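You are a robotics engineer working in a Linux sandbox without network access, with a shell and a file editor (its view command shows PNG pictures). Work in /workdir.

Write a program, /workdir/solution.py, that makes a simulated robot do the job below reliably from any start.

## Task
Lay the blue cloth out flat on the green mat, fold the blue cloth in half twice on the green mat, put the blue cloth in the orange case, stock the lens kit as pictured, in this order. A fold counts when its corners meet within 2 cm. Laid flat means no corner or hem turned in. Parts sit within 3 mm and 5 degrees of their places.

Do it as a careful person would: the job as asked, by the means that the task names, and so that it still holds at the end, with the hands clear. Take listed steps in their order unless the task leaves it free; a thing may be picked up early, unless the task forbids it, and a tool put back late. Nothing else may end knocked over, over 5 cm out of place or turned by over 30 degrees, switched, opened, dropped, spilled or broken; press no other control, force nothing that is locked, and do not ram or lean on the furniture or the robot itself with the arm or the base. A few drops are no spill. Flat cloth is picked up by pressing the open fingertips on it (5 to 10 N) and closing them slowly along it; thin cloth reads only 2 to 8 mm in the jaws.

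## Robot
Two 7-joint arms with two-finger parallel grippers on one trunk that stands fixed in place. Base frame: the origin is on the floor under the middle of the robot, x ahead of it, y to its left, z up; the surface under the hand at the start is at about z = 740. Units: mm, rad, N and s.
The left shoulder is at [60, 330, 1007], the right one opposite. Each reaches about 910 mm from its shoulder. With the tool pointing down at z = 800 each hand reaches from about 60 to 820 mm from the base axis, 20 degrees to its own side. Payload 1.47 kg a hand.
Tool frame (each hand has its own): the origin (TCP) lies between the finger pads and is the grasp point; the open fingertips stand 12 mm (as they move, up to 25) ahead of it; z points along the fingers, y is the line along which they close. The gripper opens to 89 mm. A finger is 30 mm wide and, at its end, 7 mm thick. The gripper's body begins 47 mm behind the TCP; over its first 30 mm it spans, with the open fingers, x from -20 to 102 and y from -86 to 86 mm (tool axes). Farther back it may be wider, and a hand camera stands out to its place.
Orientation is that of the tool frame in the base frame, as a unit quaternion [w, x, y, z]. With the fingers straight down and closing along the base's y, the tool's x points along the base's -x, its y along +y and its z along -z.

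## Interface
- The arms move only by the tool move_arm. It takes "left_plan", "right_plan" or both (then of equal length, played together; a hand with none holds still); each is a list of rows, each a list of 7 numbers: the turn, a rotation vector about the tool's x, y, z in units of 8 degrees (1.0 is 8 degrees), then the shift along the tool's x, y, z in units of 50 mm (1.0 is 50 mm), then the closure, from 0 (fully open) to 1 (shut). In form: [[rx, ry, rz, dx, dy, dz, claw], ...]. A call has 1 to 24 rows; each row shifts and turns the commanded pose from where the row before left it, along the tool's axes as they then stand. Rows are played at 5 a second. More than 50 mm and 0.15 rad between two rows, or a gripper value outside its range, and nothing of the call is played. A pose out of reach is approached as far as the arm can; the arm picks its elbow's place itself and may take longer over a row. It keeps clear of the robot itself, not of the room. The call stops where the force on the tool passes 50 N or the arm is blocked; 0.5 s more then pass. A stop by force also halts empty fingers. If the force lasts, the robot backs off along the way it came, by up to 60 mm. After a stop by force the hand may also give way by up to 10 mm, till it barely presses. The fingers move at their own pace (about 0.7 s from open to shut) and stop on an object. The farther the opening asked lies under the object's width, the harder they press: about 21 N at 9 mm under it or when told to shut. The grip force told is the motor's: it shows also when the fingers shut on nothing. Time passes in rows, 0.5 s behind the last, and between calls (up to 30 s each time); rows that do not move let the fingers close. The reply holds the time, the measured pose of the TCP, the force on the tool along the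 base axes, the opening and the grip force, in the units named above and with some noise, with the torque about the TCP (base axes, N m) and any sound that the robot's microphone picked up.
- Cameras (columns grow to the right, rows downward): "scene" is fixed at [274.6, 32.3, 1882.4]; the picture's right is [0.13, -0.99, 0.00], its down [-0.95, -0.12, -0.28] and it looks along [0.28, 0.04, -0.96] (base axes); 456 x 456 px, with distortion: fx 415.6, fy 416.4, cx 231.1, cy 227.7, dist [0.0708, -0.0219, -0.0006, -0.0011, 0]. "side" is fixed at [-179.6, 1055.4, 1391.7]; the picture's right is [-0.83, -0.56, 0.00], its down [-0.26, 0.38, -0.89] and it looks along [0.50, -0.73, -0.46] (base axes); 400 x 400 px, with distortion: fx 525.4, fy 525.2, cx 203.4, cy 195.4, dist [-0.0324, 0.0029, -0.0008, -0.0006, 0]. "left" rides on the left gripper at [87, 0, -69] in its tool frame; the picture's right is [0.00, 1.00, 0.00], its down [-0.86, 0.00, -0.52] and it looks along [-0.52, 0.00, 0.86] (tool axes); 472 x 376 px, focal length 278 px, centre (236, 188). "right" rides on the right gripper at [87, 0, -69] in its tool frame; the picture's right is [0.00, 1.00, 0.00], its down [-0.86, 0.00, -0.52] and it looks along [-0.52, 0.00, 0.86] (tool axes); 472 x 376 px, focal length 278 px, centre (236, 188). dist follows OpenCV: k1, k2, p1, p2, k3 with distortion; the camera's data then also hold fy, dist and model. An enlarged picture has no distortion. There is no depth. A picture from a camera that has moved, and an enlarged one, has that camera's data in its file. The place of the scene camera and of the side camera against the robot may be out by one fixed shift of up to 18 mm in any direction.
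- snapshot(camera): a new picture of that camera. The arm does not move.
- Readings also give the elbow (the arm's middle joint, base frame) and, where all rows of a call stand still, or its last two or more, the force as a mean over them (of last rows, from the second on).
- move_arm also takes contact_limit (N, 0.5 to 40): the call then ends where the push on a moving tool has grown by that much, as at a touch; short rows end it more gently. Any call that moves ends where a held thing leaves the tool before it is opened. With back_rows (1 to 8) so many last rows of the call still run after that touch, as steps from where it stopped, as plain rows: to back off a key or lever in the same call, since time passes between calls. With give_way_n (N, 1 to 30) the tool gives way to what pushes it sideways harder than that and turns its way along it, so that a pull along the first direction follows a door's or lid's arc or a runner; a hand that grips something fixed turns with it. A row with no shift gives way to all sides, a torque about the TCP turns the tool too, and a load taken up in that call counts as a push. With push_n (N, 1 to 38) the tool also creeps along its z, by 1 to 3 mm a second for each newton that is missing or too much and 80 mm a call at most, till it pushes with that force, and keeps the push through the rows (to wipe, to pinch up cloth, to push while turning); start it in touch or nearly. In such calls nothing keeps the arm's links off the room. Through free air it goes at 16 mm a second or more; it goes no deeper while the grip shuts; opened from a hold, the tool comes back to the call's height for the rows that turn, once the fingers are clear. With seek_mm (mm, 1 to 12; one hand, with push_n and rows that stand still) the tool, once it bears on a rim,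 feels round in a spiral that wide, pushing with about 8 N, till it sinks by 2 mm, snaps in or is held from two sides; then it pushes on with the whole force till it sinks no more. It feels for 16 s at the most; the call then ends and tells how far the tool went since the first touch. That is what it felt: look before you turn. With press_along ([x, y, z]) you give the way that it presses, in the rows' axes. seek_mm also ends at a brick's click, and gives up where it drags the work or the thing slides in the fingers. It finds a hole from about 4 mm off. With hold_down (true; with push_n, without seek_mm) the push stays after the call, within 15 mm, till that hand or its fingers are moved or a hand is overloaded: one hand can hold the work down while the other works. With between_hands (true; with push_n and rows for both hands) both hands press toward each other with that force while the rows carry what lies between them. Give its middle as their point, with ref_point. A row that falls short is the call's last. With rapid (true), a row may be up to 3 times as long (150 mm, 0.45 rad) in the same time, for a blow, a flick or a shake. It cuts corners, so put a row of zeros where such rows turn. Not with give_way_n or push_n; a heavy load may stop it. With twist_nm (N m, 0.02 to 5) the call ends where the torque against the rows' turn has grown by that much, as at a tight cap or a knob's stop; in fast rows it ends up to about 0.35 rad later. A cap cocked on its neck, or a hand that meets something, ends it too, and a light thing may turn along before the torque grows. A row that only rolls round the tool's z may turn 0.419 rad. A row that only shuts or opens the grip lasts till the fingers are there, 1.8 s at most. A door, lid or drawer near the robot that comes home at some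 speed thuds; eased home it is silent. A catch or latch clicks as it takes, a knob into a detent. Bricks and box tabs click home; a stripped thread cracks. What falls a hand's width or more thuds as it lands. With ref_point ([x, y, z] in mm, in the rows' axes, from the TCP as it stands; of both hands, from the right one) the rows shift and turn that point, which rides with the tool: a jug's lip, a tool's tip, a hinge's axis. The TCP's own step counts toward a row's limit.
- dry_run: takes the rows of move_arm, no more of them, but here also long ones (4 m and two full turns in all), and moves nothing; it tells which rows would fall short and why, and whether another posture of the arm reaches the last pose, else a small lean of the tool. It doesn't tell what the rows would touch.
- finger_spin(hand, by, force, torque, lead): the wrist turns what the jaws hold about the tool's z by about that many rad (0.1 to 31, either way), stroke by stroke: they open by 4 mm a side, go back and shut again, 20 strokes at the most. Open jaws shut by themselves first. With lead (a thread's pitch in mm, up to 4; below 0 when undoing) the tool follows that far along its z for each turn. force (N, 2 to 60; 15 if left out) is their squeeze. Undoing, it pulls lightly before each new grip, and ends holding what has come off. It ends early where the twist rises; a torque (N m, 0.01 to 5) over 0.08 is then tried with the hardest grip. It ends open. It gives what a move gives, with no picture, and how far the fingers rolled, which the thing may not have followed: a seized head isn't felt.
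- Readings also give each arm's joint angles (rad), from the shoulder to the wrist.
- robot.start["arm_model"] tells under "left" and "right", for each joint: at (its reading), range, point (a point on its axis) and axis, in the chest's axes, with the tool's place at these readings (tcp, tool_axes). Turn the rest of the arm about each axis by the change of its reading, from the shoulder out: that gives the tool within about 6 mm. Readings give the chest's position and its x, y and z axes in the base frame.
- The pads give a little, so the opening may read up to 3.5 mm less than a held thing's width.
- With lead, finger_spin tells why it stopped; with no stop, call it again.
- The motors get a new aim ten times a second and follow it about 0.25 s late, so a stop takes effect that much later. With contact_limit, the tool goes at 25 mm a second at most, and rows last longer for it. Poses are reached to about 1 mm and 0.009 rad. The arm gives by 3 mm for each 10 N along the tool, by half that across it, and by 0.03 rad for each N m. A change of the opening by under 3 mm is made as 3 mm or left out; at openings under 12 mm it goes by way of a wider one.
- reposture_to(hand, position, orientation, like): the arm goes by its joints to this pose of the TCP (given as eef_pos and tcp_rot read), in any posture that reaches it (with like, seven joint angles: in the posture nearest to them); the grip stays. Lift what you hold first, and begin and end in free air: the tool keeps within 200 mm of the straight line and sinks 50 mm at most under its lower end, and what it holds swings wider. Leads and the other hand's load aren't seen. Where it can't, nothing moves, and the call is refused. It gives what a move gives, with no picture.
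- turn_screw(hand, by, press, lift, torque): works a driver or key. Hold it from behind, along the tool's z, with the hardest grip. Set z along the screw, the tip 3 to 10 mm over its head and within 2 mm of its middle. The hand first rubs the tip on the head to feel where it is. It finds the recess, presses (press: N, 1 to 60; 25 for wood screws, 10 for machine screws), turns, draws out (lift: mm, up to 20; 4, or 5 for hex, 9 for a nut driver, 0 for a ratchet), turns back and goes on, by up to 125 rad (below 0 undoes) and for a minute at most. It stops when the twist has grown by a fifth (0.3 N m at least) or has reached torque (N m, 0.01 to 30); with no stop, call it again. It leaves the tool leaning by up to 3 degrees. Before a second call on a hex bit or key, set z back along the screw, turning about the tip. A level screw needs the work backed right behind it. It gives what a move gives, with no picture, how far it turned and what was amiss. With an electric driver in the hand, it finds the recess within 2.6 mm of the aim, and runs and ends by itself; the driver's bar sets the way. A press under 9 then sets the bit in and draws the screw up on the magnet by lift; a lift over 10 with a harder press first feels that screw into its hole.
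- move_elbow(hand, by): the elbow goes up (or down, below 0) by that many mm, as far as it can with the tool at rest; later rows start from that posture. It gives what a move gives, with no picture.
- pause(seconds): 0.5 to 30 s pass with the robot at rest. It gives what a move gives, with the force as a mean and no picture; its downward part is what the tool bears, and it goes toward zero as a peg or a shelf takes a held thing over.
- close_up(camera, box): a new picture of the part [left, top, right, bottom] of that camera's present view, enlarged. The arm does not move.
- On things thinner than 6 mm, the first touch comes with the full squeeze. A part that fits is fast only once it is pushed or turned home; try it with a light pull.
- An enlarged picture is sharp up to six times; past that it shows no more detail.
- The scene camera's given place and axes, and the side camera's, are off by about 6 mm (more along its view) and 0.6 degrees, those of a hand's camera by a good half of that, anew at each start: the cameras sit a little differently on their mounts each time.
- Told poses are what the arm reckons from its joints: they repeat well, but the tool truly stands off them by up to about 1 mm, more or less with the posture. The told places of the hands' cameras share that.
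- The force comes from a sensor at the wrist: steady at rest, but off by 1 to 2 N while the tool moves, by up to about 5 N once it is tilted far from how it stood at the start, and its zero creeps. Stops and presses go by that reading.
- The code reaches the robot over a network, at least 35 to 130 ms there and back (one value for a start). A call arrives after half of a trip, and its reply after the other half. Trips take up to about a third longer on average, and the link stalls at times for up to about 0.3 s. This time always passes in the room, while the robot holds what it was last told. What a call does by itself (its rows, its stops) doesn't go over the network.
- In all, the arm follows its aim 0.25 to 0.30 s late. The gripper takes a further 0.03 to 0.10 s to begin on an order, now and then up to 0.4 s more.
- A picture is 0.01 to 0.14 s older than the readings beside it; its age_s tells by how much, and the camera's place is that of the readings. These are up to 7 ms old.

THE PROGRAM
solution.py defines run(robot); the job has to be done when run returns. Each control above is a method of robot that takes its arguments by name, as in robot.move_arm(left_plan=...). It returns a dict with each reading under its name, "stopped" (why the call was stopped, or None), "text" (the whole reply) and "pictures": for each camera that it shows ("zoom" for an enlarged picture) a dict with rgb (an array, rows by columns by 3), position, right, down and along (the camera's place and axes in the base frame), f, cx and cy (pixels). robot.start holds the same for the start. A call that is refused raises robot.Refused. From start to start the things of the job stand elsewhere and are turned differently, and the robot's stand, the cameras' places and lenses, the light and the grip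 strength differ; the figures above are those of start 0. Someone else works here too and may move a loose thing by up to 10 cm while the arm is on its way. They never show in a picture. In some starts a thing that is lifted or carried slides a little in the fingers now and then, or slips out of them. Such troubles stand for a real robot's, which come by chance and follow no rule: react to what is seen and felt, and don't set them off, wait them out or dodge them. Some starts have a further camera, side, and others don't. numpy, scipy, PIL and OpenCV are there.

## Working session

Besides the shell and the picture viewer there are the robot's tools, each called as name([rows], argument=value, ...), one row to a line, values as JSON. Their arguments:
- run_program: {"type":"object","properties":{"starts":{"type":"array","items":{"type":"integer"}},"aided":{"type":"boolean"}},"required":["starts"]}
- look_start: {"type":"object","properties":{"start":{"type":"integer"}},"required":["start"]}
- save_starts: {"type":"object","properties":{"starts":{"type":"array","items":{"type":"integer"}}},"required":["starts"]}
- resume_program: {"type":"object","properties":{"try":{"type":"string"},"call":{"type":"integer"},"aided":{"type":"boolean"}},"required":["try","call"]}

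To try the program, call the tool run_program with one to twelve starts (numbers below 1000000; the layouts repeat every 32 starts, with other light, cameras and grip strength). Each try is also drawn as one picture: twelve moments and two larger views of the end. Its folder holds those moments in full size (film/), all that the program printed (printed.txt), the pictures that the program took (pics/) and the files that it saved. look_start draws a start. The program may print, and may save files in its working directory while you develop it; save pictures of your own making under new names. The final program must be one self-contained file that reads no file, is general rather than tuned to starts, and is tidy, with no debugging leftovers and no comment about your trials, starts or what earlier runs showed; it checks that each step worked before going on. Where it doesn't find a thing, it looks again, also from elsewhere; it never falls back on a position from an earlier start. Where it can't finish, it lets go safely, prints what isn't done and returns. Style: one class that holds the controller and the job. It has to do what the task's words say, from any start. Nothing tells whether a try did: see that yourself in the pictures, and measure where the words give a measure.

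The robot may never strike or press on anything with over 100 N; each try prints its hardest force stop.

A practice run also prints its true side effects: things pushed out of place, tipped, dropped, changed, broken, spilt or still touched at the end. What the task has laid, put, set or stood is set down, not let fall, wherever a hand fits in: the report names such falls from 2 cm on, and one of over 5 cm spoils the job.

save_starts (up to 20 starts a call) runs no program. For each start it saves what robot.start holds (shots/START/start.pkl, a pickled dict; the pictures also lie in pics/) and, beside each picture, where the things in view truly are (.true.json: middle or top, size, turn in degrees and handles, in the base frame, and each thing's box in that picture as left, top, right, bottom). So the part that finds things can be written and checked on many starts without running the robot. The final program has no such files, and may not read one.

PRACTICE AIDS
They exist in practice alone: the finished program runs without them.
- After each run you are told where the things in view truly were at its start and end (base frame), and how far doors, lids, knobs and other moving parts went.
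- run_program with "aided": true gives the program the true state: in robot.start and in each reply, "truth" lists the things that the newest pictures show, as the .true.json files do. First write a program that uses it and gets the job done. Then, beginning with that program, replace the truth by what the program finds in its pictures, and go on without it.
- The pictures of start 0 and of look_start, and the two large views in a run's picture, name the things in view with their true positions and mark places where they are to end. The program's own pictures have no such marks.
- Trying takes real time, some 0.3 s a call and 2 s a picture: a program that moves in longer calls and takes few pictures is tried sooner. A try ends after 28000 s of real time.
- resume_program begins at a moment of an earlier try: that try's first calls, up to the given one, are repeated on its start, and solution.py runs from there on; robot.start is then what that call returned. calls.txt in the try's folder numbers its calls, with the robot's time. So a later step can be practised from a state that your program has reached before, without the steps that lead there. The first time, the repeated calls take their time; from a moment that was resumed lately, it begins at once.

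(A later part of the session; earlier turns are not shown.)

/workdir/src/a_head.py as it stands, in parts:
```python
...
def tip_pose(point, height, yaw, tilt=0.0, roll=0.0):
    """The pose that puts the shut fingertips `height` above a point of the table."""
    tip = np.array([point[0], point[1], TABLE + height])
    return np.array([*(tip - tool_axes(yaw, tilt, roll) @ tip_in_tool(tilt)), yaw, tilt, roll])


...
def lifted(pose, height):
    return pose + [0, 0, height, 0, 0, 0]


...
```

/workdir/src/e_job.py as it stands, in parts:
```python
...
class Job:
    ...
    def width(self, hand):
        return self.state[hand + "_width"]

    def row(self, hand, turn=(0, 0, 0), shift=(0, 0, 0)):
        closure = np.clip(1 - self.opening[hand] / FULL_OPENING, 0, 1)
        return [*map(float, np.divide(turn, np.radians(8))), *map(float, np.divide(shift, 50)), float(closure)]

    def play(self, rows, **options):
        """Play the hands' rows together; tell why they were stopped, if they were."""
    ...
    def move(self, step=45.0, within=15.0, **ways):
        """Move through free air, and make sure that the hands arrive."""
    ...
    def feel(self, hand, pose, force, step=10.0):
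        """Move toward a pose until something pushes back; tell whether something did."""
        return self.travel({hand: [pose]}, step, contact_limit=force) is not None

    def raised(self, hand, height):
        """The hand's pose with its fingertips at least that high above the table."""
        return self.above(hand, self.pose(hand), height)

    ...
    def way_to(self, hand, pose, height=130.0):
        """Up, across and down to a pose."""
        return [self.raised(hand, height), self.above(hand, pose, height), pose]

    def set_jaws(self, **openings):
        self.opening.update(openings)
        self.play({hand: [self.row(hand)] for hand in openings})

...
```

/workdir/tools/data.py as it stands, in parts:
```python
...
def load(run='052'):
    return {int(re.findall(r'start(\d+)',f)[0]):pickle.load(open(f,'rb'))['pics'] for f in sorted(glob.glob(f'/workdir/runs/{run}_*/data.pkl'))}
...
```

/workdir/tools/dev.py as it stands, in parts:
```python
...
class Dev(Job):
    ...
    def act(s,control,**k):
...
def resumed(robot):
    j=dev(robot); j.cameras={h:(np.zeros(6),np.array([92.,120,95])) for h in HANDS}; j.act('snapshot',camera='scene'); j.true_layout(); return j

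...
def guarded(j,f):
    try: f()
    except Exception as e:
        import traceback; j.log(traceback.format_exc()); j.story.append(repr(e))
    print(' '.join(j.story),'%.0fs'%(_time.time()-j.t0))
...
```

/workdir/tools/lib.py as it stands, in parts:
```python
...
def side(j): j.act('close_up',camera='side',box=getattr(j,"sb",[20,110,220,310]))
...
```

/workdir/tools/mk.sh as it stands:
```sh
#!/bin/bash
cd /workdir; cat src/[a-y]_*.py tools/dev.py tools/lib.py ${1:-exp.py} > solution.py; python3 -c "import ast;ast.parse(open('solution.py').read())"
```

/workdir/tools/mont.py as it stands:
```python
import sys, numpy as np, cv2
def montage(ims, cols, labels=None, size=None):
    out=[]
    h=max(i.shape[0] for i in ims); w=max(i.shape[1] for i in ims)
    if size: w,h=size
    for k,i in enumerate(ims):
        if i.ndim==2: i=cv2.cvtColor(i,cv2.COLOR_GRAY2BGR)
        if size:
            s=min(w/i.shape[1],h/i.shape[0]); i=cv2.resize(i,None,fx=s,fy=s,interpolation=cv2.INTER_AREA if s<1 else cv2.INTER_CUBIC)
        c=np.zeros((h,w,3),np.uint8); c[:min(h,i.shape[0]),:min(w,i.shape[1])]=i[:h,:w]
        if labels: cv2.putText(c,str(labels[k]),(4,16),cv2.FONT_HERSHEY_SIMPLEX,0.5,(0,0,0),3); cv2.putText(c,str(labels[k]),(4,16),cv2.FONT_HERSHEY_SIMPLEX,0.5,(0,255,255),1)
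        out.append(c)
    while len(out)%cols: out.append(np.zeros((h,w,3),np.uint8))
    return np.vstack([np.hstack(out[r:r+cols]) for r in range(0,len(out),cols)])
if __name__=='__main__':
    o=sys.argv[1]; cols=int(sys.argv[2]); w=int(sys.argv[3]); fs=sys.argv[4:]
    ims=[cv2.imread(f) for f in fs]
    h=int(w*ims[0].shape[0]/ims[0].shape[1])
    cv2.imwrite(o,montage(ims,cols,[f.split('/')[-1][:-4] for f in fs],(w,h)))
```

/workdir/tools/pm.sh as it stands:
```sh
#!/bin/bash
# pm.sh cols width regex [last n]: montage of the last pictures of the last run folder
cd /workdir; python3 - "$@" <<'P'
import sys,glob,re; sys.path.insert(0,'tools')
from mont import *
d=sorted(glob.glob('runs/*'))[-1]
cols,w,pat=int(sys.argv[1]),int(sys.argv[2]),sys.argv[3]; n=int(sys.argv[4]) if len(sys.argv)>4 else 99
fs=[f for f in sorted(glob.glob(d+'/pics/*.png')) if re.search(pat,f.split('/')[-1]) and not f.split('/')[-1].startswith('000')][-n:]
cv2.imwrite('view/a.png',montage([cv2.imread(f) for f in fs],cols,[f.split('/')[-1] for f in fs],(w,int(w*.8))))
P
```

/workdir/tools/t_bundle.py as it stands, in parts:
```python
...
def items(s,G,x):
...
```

View /workdir/view/a.png

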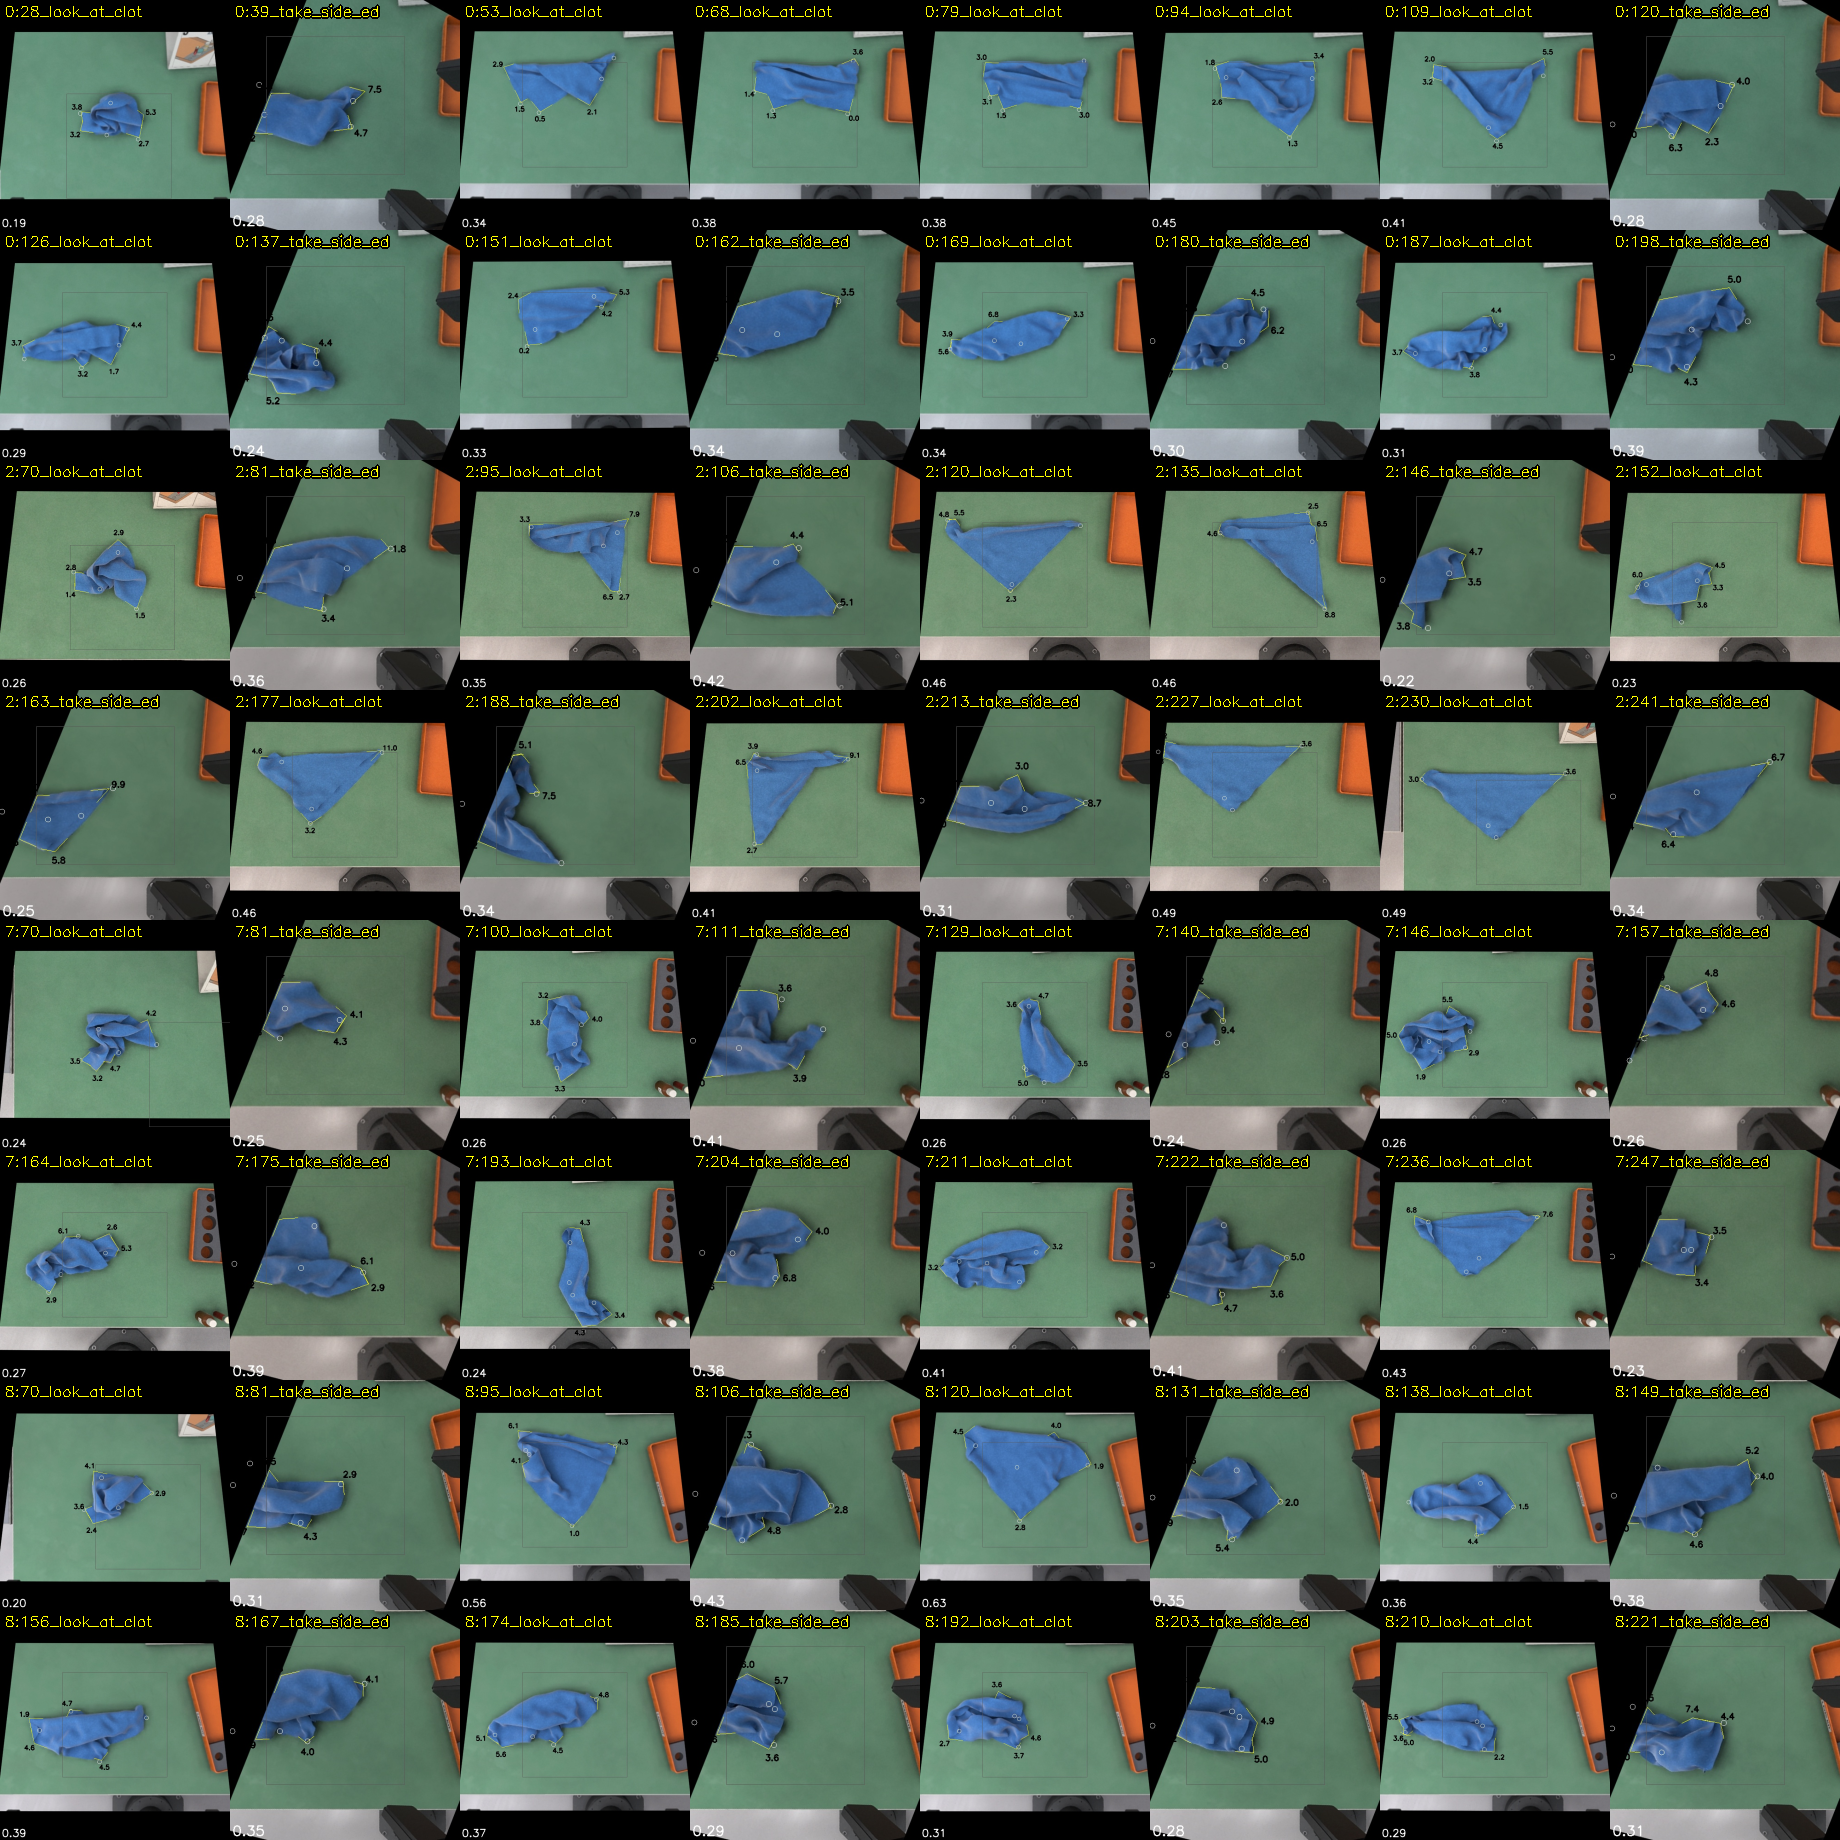

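```bash
cd /workdir; grep -h -B3 "did not get to" runs/077_start8/log.txt | grep -v -E "snapshot|close_up|^--" | cut -c1-260 | head -8;  grep -h -B2 "did not get to \[760" runs/077_start7/log.txt | cut -c1-300 | head -3; grep -h -B3 "did not get to \[6" runs/077_start7/log.txt | grep -v -E "snapshot|close_up|^--"| cut -c1-300 | head -2; grep -h "^work\|Frame" runs/077_start7/log.txt | head -2; grep -n "^12[0-1] " runs/077_start2/log.txt | cut -c1-200
cat > exp.py <<'P'
def light_pinch(j,hand,pose,force,span):
    j.opening[hand]=span; j.move(**{hand:j.way_to(hand,lifted(pose,20))}); j.feel(hand,lifted(pose,-14),1.0,step=4)
    rows=[j.row(hand)]*2
    for o in np.linspace(span,0,10)[1:]:
        j.opening[hand]=o; rows.append(j.row(hand))
    j.play({hand:rows+[j.row(hand)]*3},push_n=force)
    j.move(step=15,**{hand:j.raised(hand,60)}); j.act('snapshot',camera='scene')
    j.story.append('F%g s%d w%.1f z%s'%(force,span,j.width(hand),(np.array(j.T['blue cloth']['own_corners'])[:,2]-740).astype(int).tolist()))
    side(j)
def run(robot):
    j=resumed(robot); j.sb=[20,90,220,290]
    def f():
        for force,span in ((1.5,40),(3,40),(7,50),(7,24)):
            j.act('snapshot',camera='scene'); C=np.array(j.T['blue cloth']['own_corners']); k=np.argsort(C[:,0])[:2]; p=C[k,:2].mean(0)+[50,0]
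            light_pinch(j,'left',tip_pose(p,0,90,0),force,span)
            j.move(step=15,left=tip_pose(p-[15,0],8,90,0)); j.set_jaws(left=50); j.move(left=j.raised('left',100))
    guarded(j,f)
P
tools/mk.sh
```

```text
129 t313 move<look_from<take_side_edge R[494, 39, 193, 68, 40, 0] F[1, 0, 0] w88.8 
132 t317 move<touch_down<pinch R[481, 191, 148, 68, 22, 0] F[0, 0, 0] w50.0  right hand out of reach, approached as far as the arm can: row 6 (row 6: joint 1 at its end (1 is at the shoulder); short by 29.0 mm and 0.052 rad)
## TELL Handling the cloth: the right hand did not get to [475. 258. 807.].
147 t355 move<look_from<take_side_edge R[494, 39, 195, 68, 40, 0] F[1, 0, 0] w88.8 
150 t359 move<touch_down<pinch R[554, 150, 145, 91, 21, 0] F[0, 1, -1] w50.0  right hand out of reach, approached as far as the arm can: row 6 (row 6: joint 1 at its end (1 is at the shoulder); short by 18.0 mm and 0.07 rad)
## TELL Handling the cloth: the right hand did not get to [576. 194. 807.].
165 t404 move<look_from<take_side_edge R[494, 39, 195, 68, 40, 0] F[1, 0, 0] w88.8 
168 t408 move<touch_down<pinch R[611, 214, 142, 110, 45, -19] F[1, 0, 0] w50.0  right hand out of reach, approached as far as the arm can: row 8 (row 8: joint 1 at its end (1 is at the shoulder); short by 14.0 mm and 0.052 rad)
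89 t192 move<carry<lay_away L[701, 169, 61, 90, 40, 0] F[0, -3, 0] w3.1 R[706, -35, 56, 90, 41, 0] F[1, 5, -3] w2.4  left hand out of reach, approached as far as the arm can: row 23 (row 23: the arm is stretched; short by 7.0 mm and 0.0 rad)
90 t193 move<carry<lay_away L[702, 168, 60, 90, 40, 0] F[0, -2, 0] w3.1 R[724, -36, 42, 90, 41, 0] F[0, 4, -2] w2.4  left hand out of reach, approached as far as the arm can: row 1 (row 1: the arm is stretched; short by 22.0 mm and 0.0 rad)
## TELL Handling the cloth: the right hand did not get to [760. -46. 777.].
155 t378 move<look_from<take_side_edge R[569, -113, 195, 68, 40, 0] F[1, 0, -2] w88.9 
158 t382 move<touch_down<pinch R[677, 65, 132, 107, 36, -2] F[0, 0, -2] w49.7  right hand out of reach, approached as far as the arm can: row 7 (row 7: joint 1 at its end (1 is at the shoulder); short by 9.0 mm and 0.035 rad)
113:120 close_up [[742, 433, 747], [557, 249, 748], [726, 52, 750], [540, 253, 752]] 0.46 766.0
115:121 t266 move<touch_down<pinch L[704, 397, 20, 28, 0, 0] F[0, 0, 0] w50.0 R[572, 242, 20, 48, 20, 0] F[0, 0, 0] w49.6 
```

resume_program(try="077_start2", call=120, aided=true)

```text
start 2: the program ran to its end; ended at 340 s after 41 calls; force stops 0; side effects: none; picture: runs/078_start2/film.png
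truly, at the start (base frame, mm): blue cloth middle [650.0, 222.0, 756.0], its own corners [[658.0, 323.0, 746.0], [609.0, 248.0, 745.0], [552.0, 143.0, 741.0], [714.0, 196.0, 741.0]], 26% lying open; green mat top [725.0, 55.0, 740.0], turned 90.0 degrees; orange case top [708.0, -130.0, 744.0], turned 85.0 degrees; lens kit case middle [705.0, -169.0, 754.0], turned -95.0 degrees; lens fluid bottle middle [546.0, -146.0, 778.0], turned -130.0 degrees; swab tube middle [529.0, -282.0, 781.0], turned -174.0 degrees; tissue pot middle [451.0, -170.0, 763.0], turned -98.0 degrees; pen torch middle [557.0, 79.0, 772.0], turned 45.0 degrees; pocket microscope middle [477.0, 42.0, 764.0], turned -80.0 degrees
truly, at the end (base frame, mm): blue cloth middle [620.0, 254.0, 746.0], its own corners [[631.0, 445.0, 741.0], [538.0, 253.0, 743.0], [652.0, 82.0, 741.0], [538.0, 250.0, 743.0]], 46% lying open; green mat top [725.0, 55.0, 740.0], turned 90.0 degrees; orange case top [708.0, -130.0, 744.0], turned 85.0 degrees; lens kit case middle [705.0, -169.0, 754.0], turned -95.0 degrees; lens fluid bottle middle [639.0, -379.0, 778.0], turned -156.0 degrees; swab tube middle [529.0, -282.0, 781.0], turned -174.0 degrees; tissue pot middle [451.0, -170.0, 763.0], turned -98.0 degrees; pen torch middle [559.0, -368.0, 772.0], turned 1.0 degrees; pocket microscope middle [478.0, -358.0, 764.0], turned -126.0 degrees
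F1.5 s40 w2.0 z[9, 51, 4, 12] F3 s40 w2.7 z[2, 46, 1, 12] F7 s50 w2.7 z[1, 42, 2, 11] F7 s24 w2.0 z[1, 2, 1, 12] 175s
```

```bash
cd /workdir; tools/pm.sh 4 400 zoom 4
```

```text
(no output)
```

View /workdir/view/a.png

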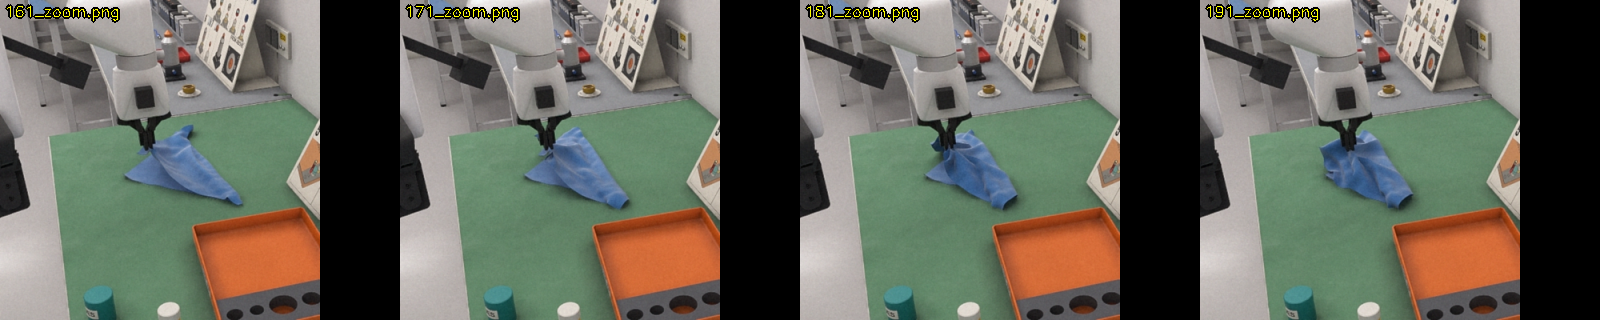

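```bash
cd /workdir; sed -n 115,122p runs/077_start2/log.txt | cut -c1-170; cat tools/kin.py; ls shots | head -3; python3 - <<'P'
import pickle,numpy as np,glob
np.set_printoptions(precision=2,suppress=True)
d=pickle.load(open(sorted(glob.glob('shots/*/start.pkl'))[0],'rb'))
for h in ('left','right'):
    m=d['arm_model'][h]; print(h,{k:v for k,v in m.items() if k!='joints'})
    for jn in m['joints']: print(jn)
print(d.keys())
P
```

```text
121 t266 move<touch_down<pinch L[704, 397, 20, 28, 0, 0] F[0, 0, 0] w50.0 R[572, 242, 20, 48, 20, 0] F[0, 0, 0] w49.6 
122 t268 feel<touch_down<pinch R[572, 242, -2, 48, 20, 0] F[0, 0, 1] w50.0 stopped in row 4 (right hand): the force on the tool changed by as much as was asked; the comma
123 t269 feel<touch_down<pinch L[704, 396, 0, 28, 0, 0] F[0, 1, 1] w50.0 stopped in row 4 (left hand): the force on the tool changed by as much as was asked; the commande
124 t278 pinch<open_cloth<pack_cloth L[706, 393, 2, 28, 0, 0] F[0, -2, 6] w8.8 R[575, 244, 0, 48, 20, 0] F[0, -1, 7] w4.1 
125 t278 move<pinch<open_cloth L[704, 396, 19, 28, 0, 0] F[-1, 0, 0] w8.2 R[573, 243, 19, 48, 20, 0] F[0, 0, 0] w4.1 
## lay_away
126 t284 move<carry<hang L[340, 226, 302, 90, 0, 0] F[0, 0, 0] w8.8 R[340, 50, 300, 90, 20, 0] F[0, 0, 0] w4.1 
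127 t287 feel<hang<lay_away L[340, 270, 302, 90, 0, 0] F[-1, 0, 0] w8.8 stopped in row 6 (left hand): the force on the tool changed by as much as was asked; the commanded
import numpy as np
from scipy.spatial.transform import Rotation as Rot
class Arm:
    def __init__(s,m,chest):
        s.at=np.array(m['at']); s.rng=np.array(m['range']); s.pt=np.array(m['point'])+chest; s.ax=np.array(m['axis']); s.ax/=np.linalg.norm(s.ax,axis=1)[:,None]
        s.tcp=np.array(m['tcp'])+chest; s.R=np.array(m['tool_axes']).T
    def fk(s,q):
        R=np.eye(3); t=np.zeros(3); P=[];A=[]
        for i in range(7):
            p=R@s.pt[i]+t; a=R@s.ax[i]; P.append(p);A.append(a)
            D=Rot.from_rotvec(a*(q[i]-s.at[i])).as_matrix(); R=D@R; t=D@(t-p)+p
        return R@s.tcp+t,R@s.R,np.array(P),np.array(A)
    def ik(s,p,R,q0):
        q=np.array(q0,float)
        for it in range(60):
            t,Q,P,A=s.fk(q); e=np.r_[(p-t)/300,Rot.from_matrix(R@Q.T).as_rotvec()]
            if np.linalg.norm(e)<1e-4: break
            J=np.vstack([np.cross(A,t-P).T/300,A.T]); d=J.T@np.linalg.solve(J@J.T+1e-3*np.eye(6),e)
            q=np.clip(q+d*min(1,.4/np.abs(d).max()),s.rng[:,0],s.rng[:,1])
        return q,np.linalg.norm(e)*300
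0
1
10
left {'at': [0.67823, -0.29444, -0.24714, 2.02423, -0.07208, 1.40324, -2.68885], 'range': [[-3.05433, 3.05433], [-2.02458, 2.05949], [-3.05433, 3.05433], [-0.05236, 3.15905], [-3.05433, 3.05433], [-1.65806, 3.10669], [-3.05433, 3.05433]], 'point': [[60.0, 330.0, 0.0], [60.0, 330.0, 0.0], [-6.2, 383.4, 280.4], [39.8, 362.8, 295.2], [357.4, 214.3, 314.4], [357.4, 214.3, 314.4], [425.7, 181.0, 217.5]], 'axis': [[0.0, 0.0, -1.0], [0.6275, 0.7786, 0.0], [0.226, -0.1821, -0.9569], [0.4261, 0.9019, -0.071], [-0.8865, 0.4319, 0.1662], [0.438, 0.899, 0.0], [-0.0004, 0.0002, 1.0]], 'slides': [False, False, False, False, False, False, False], 'tcp': [425.8, 180.9, 67.7], 'tool_axes': [[-1.0, 0.0006, -0.0004], [0.0006, 1.0, -0.0002], [0.0004, -0.0002, -1.0]]}Traceback (most recent call last):
  File "<stdin>", line 6, in <module>
KeyError: 'joints'
```

```bash
cd /workdir; for s in 1 16 31; do echo == $s; grep -h "LOOK open \(0.9\|1.0\)" runs/077_start$s/log.txt | cut -c9-120; done; python3 - <<'P'
import sys,glob,re; sys.path.insert(0,'tools')
from mont import *
ims=[];L=[]
for s in (1,16,31):
    fs=sorted(glob.glob(f'runs/077_start{s}/v[0-9]*.jpg'))[-12:]
    for f in fs: im=cv2.imread(f); ims.append(im[110:-110,110:-110] if 'look' in f else im); L.append(str(s)+':'+f.split('/')[-1][4:-4])
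cv2.imwrite('view/a.png',montage(ims,6,L,(300,300)))
P
```

```text
== 1
open 0.96 gaps [260, 263, 282, 285, 363, 405] sides [297.0, 294.0] gap 33 area 0.92 [] top 16.0
open 0.95 gaps [263, 276, 281, 283, 372, 407] sides [297.0, 296.0] gap 24 area 0.93 [] top 14.0
open 0.97 gaps [275, 276, 285, 290, 384, 411] sides [295.0, 297.0] gap 22 area 0.94 [] top 12.0
open 0.97 gaps [277, 281, 285, 286, 386, 412] sides [298.0, 293.0] gap 20 area 0.94 [] top 12.0
open 0.98 gaps [276, 276, 277, 291, 384, 407] sides [297.0, 297.0] gap 16 area 0.95 [] top 12.0
== 16
open 1.00 gaps [278, 281, 291, 293, 395, 412] sides [298.0, 301.0] gap 23 area 0.97 [] top 12.0
open 0.99 gaps [281, 283, 289, 290, 396, 412] sides [301.0, 298.0] gap 20 area 0.97 [] top 11.0
open 0.98 gaps [282, 282, 285, 288, 392, 412] sides [302.0, 298.0] gap 20 area 0.97 [] top 11.0
== 31
open 0.98 gaps [267, 277, 291, 292, 381, 413] sides [295.0, 297.0] gap 20 area 0.95 [] top 30.0
open 0.97 gaps [258, 262, 290, 295, 368, 410] sides [292.0, 299.0] gap 26 area 0.93 [] top 24.0
open 0.95 gaps [262, 266, 291, 294, 373, 410] sides [292.0, 298.0] gap 20 area 0.93 [] top 26.0
open 0.99 gaps [268, 274, 290, 294, 380, 413] sides [295.0, 298.0] gap 17 area 0.95 [] top 27.0
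open 0.94 gaps [261, 272, 285, 291, 382, 401] sides [297.0, 288.0] gap 16 area 0.91 [] top 22.0
open 0.95 gaps [265, 277, 289, 293, 387, 406] sides [298.0, 292.0] gap 17 area 0.92 [] top 22.0
open 1.00 gaps [275, 279, 289, 292, 389, 412] sides [295.0, 298.0] gap 14 area 0.96 [] top 22.0
open 0.97 gaps [281, 288, 290, 295, 407, 408] sides [292.0, 299.0] gap 13 area 0.94 [] top 16.0
open 0.95 gaps [282, 291, 291, 294, 409, 409] sides [294.0, 298.0] gap 17 area 0.92 [] top 15.0
open 0.99 gaps [288, 291, 291, 294, 410, 412] sides [294.0, 298.0] gap 13 area 0.95 [0] top 14.0
open 0.99 gaps [288, 291, 291, 294, 410, 412] sides [295.0, 298.0] gap 13 area 0.96 [0] top 14.0
```

View /workdir/view/a.png

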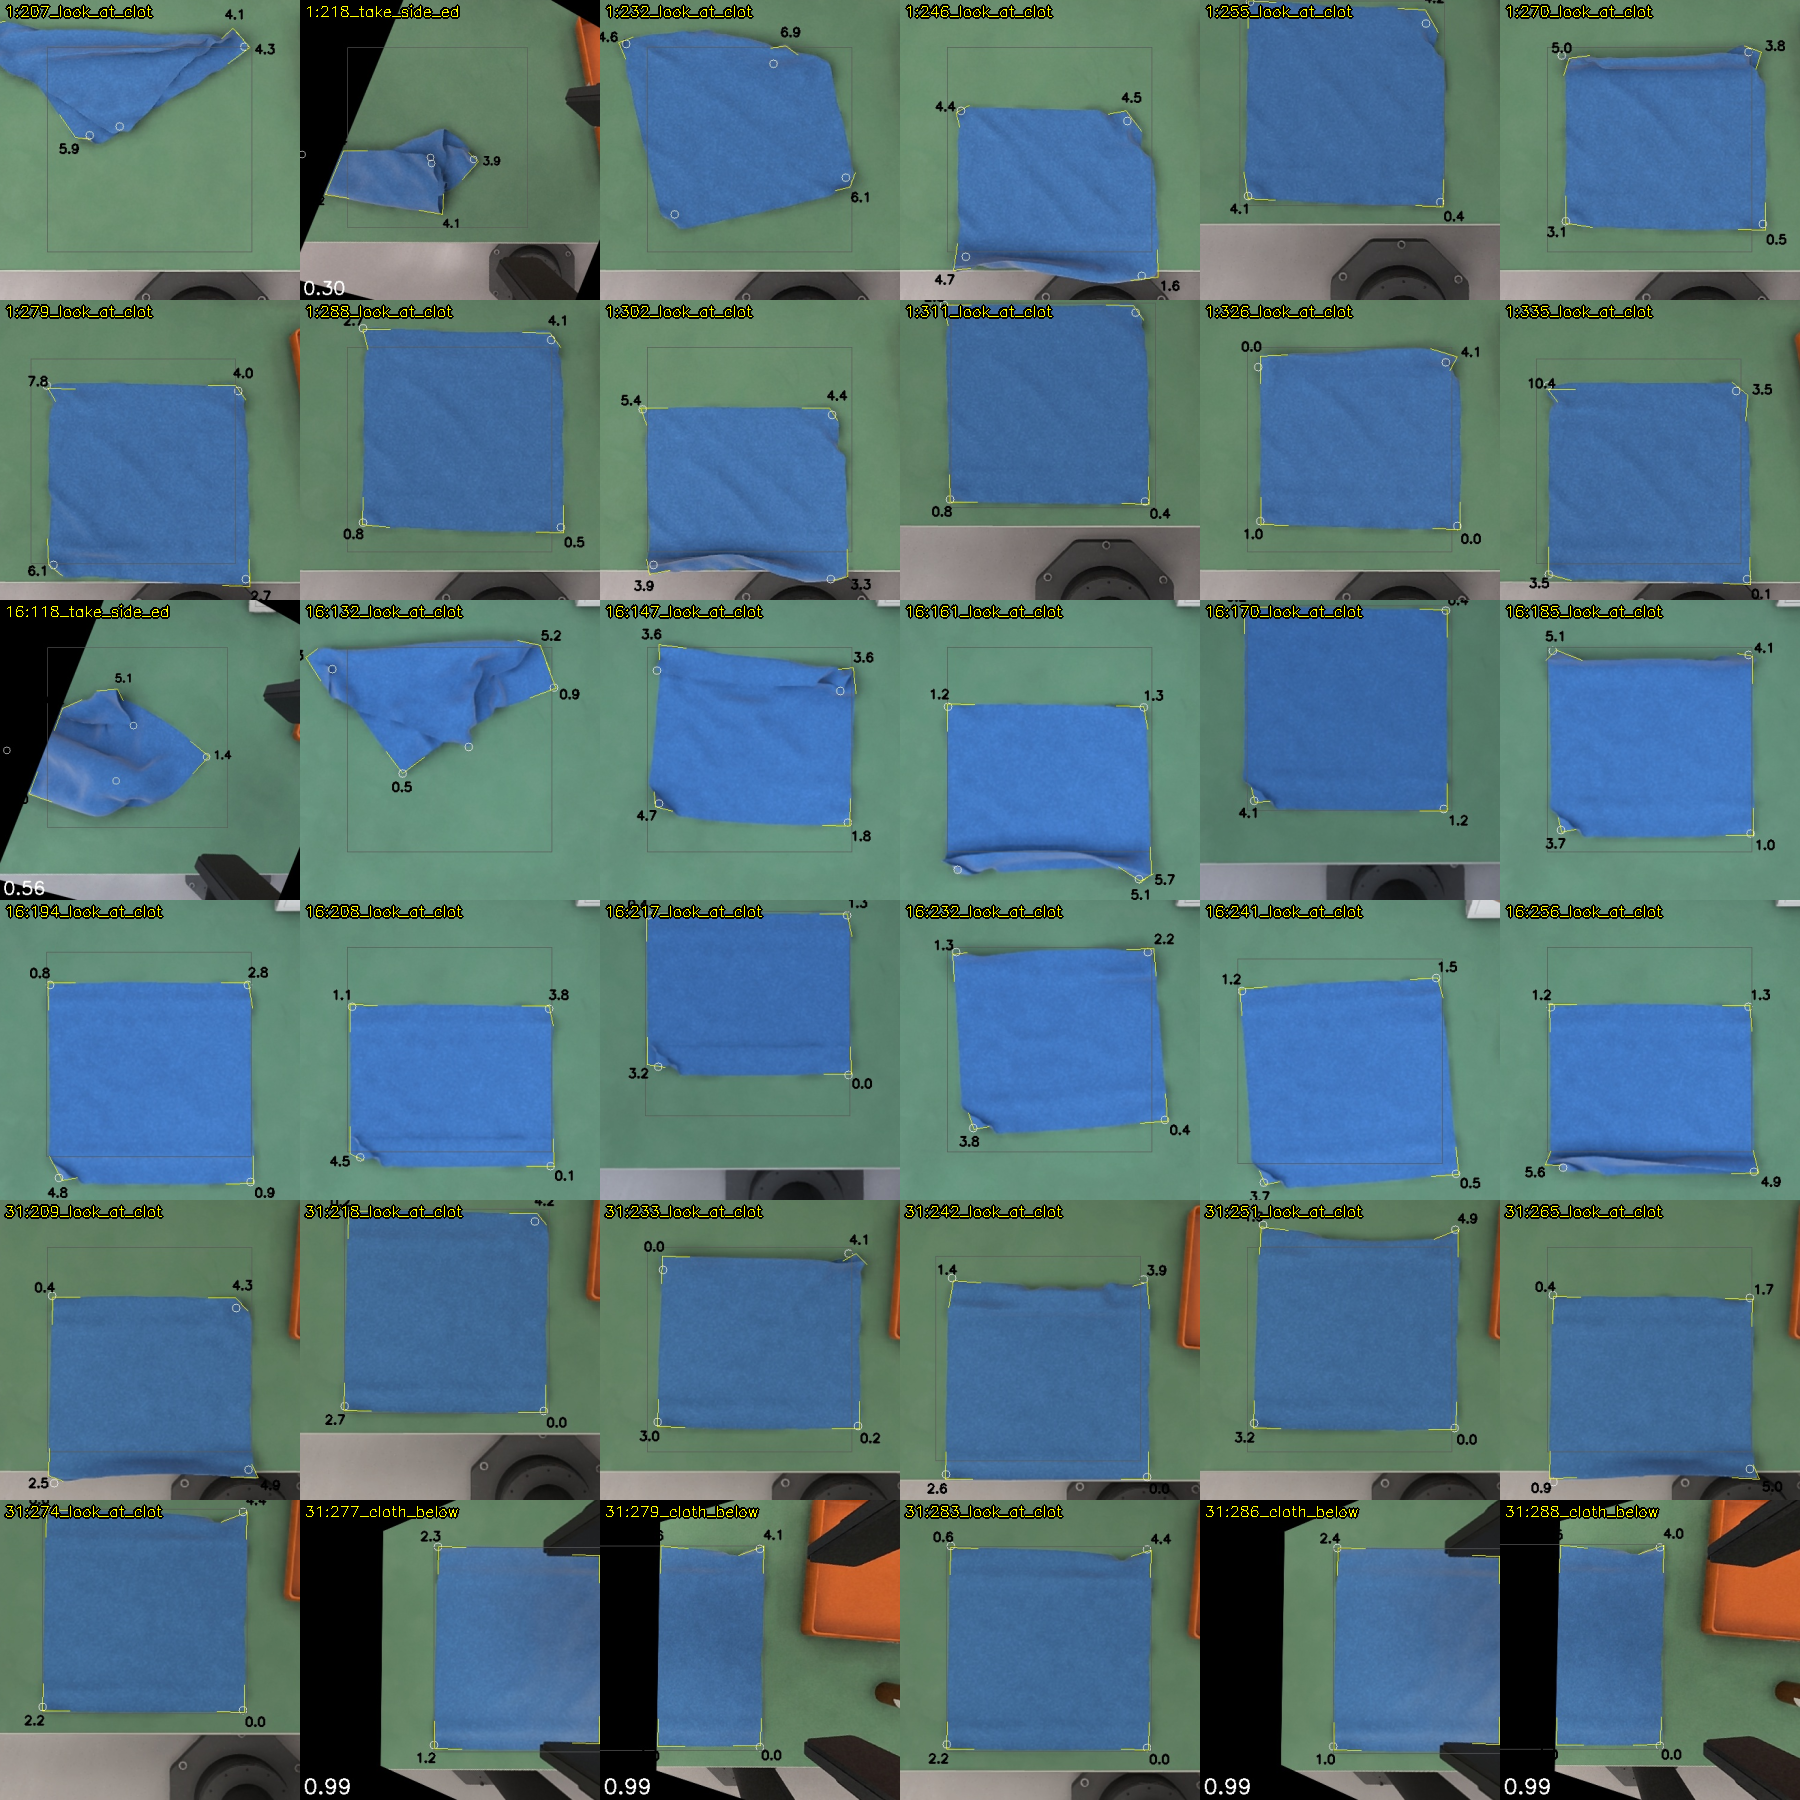

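```bash
cd /workdir; for s in 3 5 10 24 27; do echo == $s; grep -h "## corners\|## note" runs/077_start$s/log.txt | sed 's/Frame(centre=array//; s/\(angle=-\?[0-9]*\)\.[0-9]*/\1/' | cut -c4-170; done; python3 - <<'P'
import sys,glob,re; sys.path.insert(0,'tools')
from mont import *
ims=[];L=[]
for s in (3,5,10,24,27):
    fs=sorted(glob.glob(f'runs/077_start{s}/v[0-9]*.jpg')); k=[i for i,f in enumerate(fs) if 'below' in f]
    fs=[fs[i] for i in (k[2]-1,k[3]-1,k[3],k[3]+1)]+[fs[min(k[3]+2,len(fs)-1)]]
    for f in fs: im=cv2.imread(f); ims.append(im[130:-130,130:-130] if 'look' in f else im); L.append(str(s)+':'+f.split('/')[-1][4:-4])
cv2.imwrite('view/a.png',montage(ims,5,L,(330,330)))
P
```

```text
== 3
corners [[-68, -149, 7], [-73, -144, 0], [-72, 147, 1], [-72, 142, 2]] ([445.4, 110.9]), angle=-13) case [-377.5  -99.7]
note ([514.8,  91.9]), angle=-14) -150.1 -147.5 -27.0
corners [[-70, 75, 3], [-70, 68, 6], [-72, 70, 1], [-70, 69, 2]] ([461.3, 184.7]), angle=-16) case [-446.1  -68. ]
corners [[-62, 69, 9], [-60, 65, 10], [-80, 65, 18], [-80, 62, 20]] ([ 615.9, -238.9]), angle=16) case [  1.1 -10. ]
== 5
corners [[-61, 150, 1], [-63, 145, 1], [-67, -145, 6], [-70, -143, 7]] ([396.7,  73.3]), angle=-14) case [-342.8 -253.5]
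note ([464.3,  59. ]), angle=-13) -151.4 -152.4 -25.9
corners [[-55, 74, 1], [-66, 76, 1], [-76, 66, 1], [-74, 66, 2]] ([407.6, 149.1]), angle=-18) case [-419.3 -255. ]
corners [[-64, 72, 5], [-70, 75, 6], [-74, 69, 6], [-74, 66, 7]] ([ 595.7, -317.6]), angle=-6) case [10.7  6.2]
corners [[-116, 65, 4], [60, 2, 18], [75, 7, 13], [85, 12, 15]] ([509.2, 174.3]), angle=24) case [-460.7 -158.8]
== 10
corners [[-68, 151, 1], [-66, -139, -5], [-67, -147, -1], [-69, 147, 6]] ([441.3,  68.9]), angle=-14) case [-220.  -255.1]
note ([514.2,  50.6]), angle=-14) -150.8 -146.5 -28.5
corners [[-68, 72, 1], [-62, 70, 8], [-67, 76, 2], [-67, 71, 2]] ([457.1, 143.8]), angle=-16) case [-295.7 -266.8]
corners [[-75, 69, 5], [-61, 67, 12], [-63, 69, 7], [-75, 67, 7]] ([ 601.8, -227.6]), angle=-21) case [ 0.7 -0.4]
== 24
corners [[-64, 150, 2], [-69, -137, 3], [-70, -148, 0], [-71, 145, 2]] ([394.8,  72.7]), angle=-14) case [-267.7 -217.8]
note ([468.1,  53.8]), angle=-14) -150.3 -148.4 -23.9
corners [[-64, 74, 1], [-72, 60, 2], [-68, 70, 7], [-71, 66, 1]] ([411.1, 148.2]), angle=-15) case [-343.4 -202.3]
corners [[-67, 75, 8], [-70, 59, 7], [-67, 61, 8], [-75, 72, 6]] ([ 601.4, -194.6]), angle=-3) case [-2.8 -8.1]
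== 27
corners [[-73, 151, 1], [-71, -141, -3], [-71, -146, 3], [-70, 149, 2]] ([395.4,  67.6]), angle=-14) case [-194.7 -187.9]
note ([467.5,  50.8]), angle=-14) -149.4 -149.0 -23.7
corners [[-72, 74, 1], [-69, 68, 9], [-77, 66, 2], [-73, 73, 2]] ([411.5, 142.1]), angle=-16) case [-269.7 -174.4]
corners [[-82, 68, 13], [-60, 58, 11], [-65, 58, 7], [-80, 67, 13]] ([ 565.5, -136. ]), angle=0) case [  2.9 -10.7]
```

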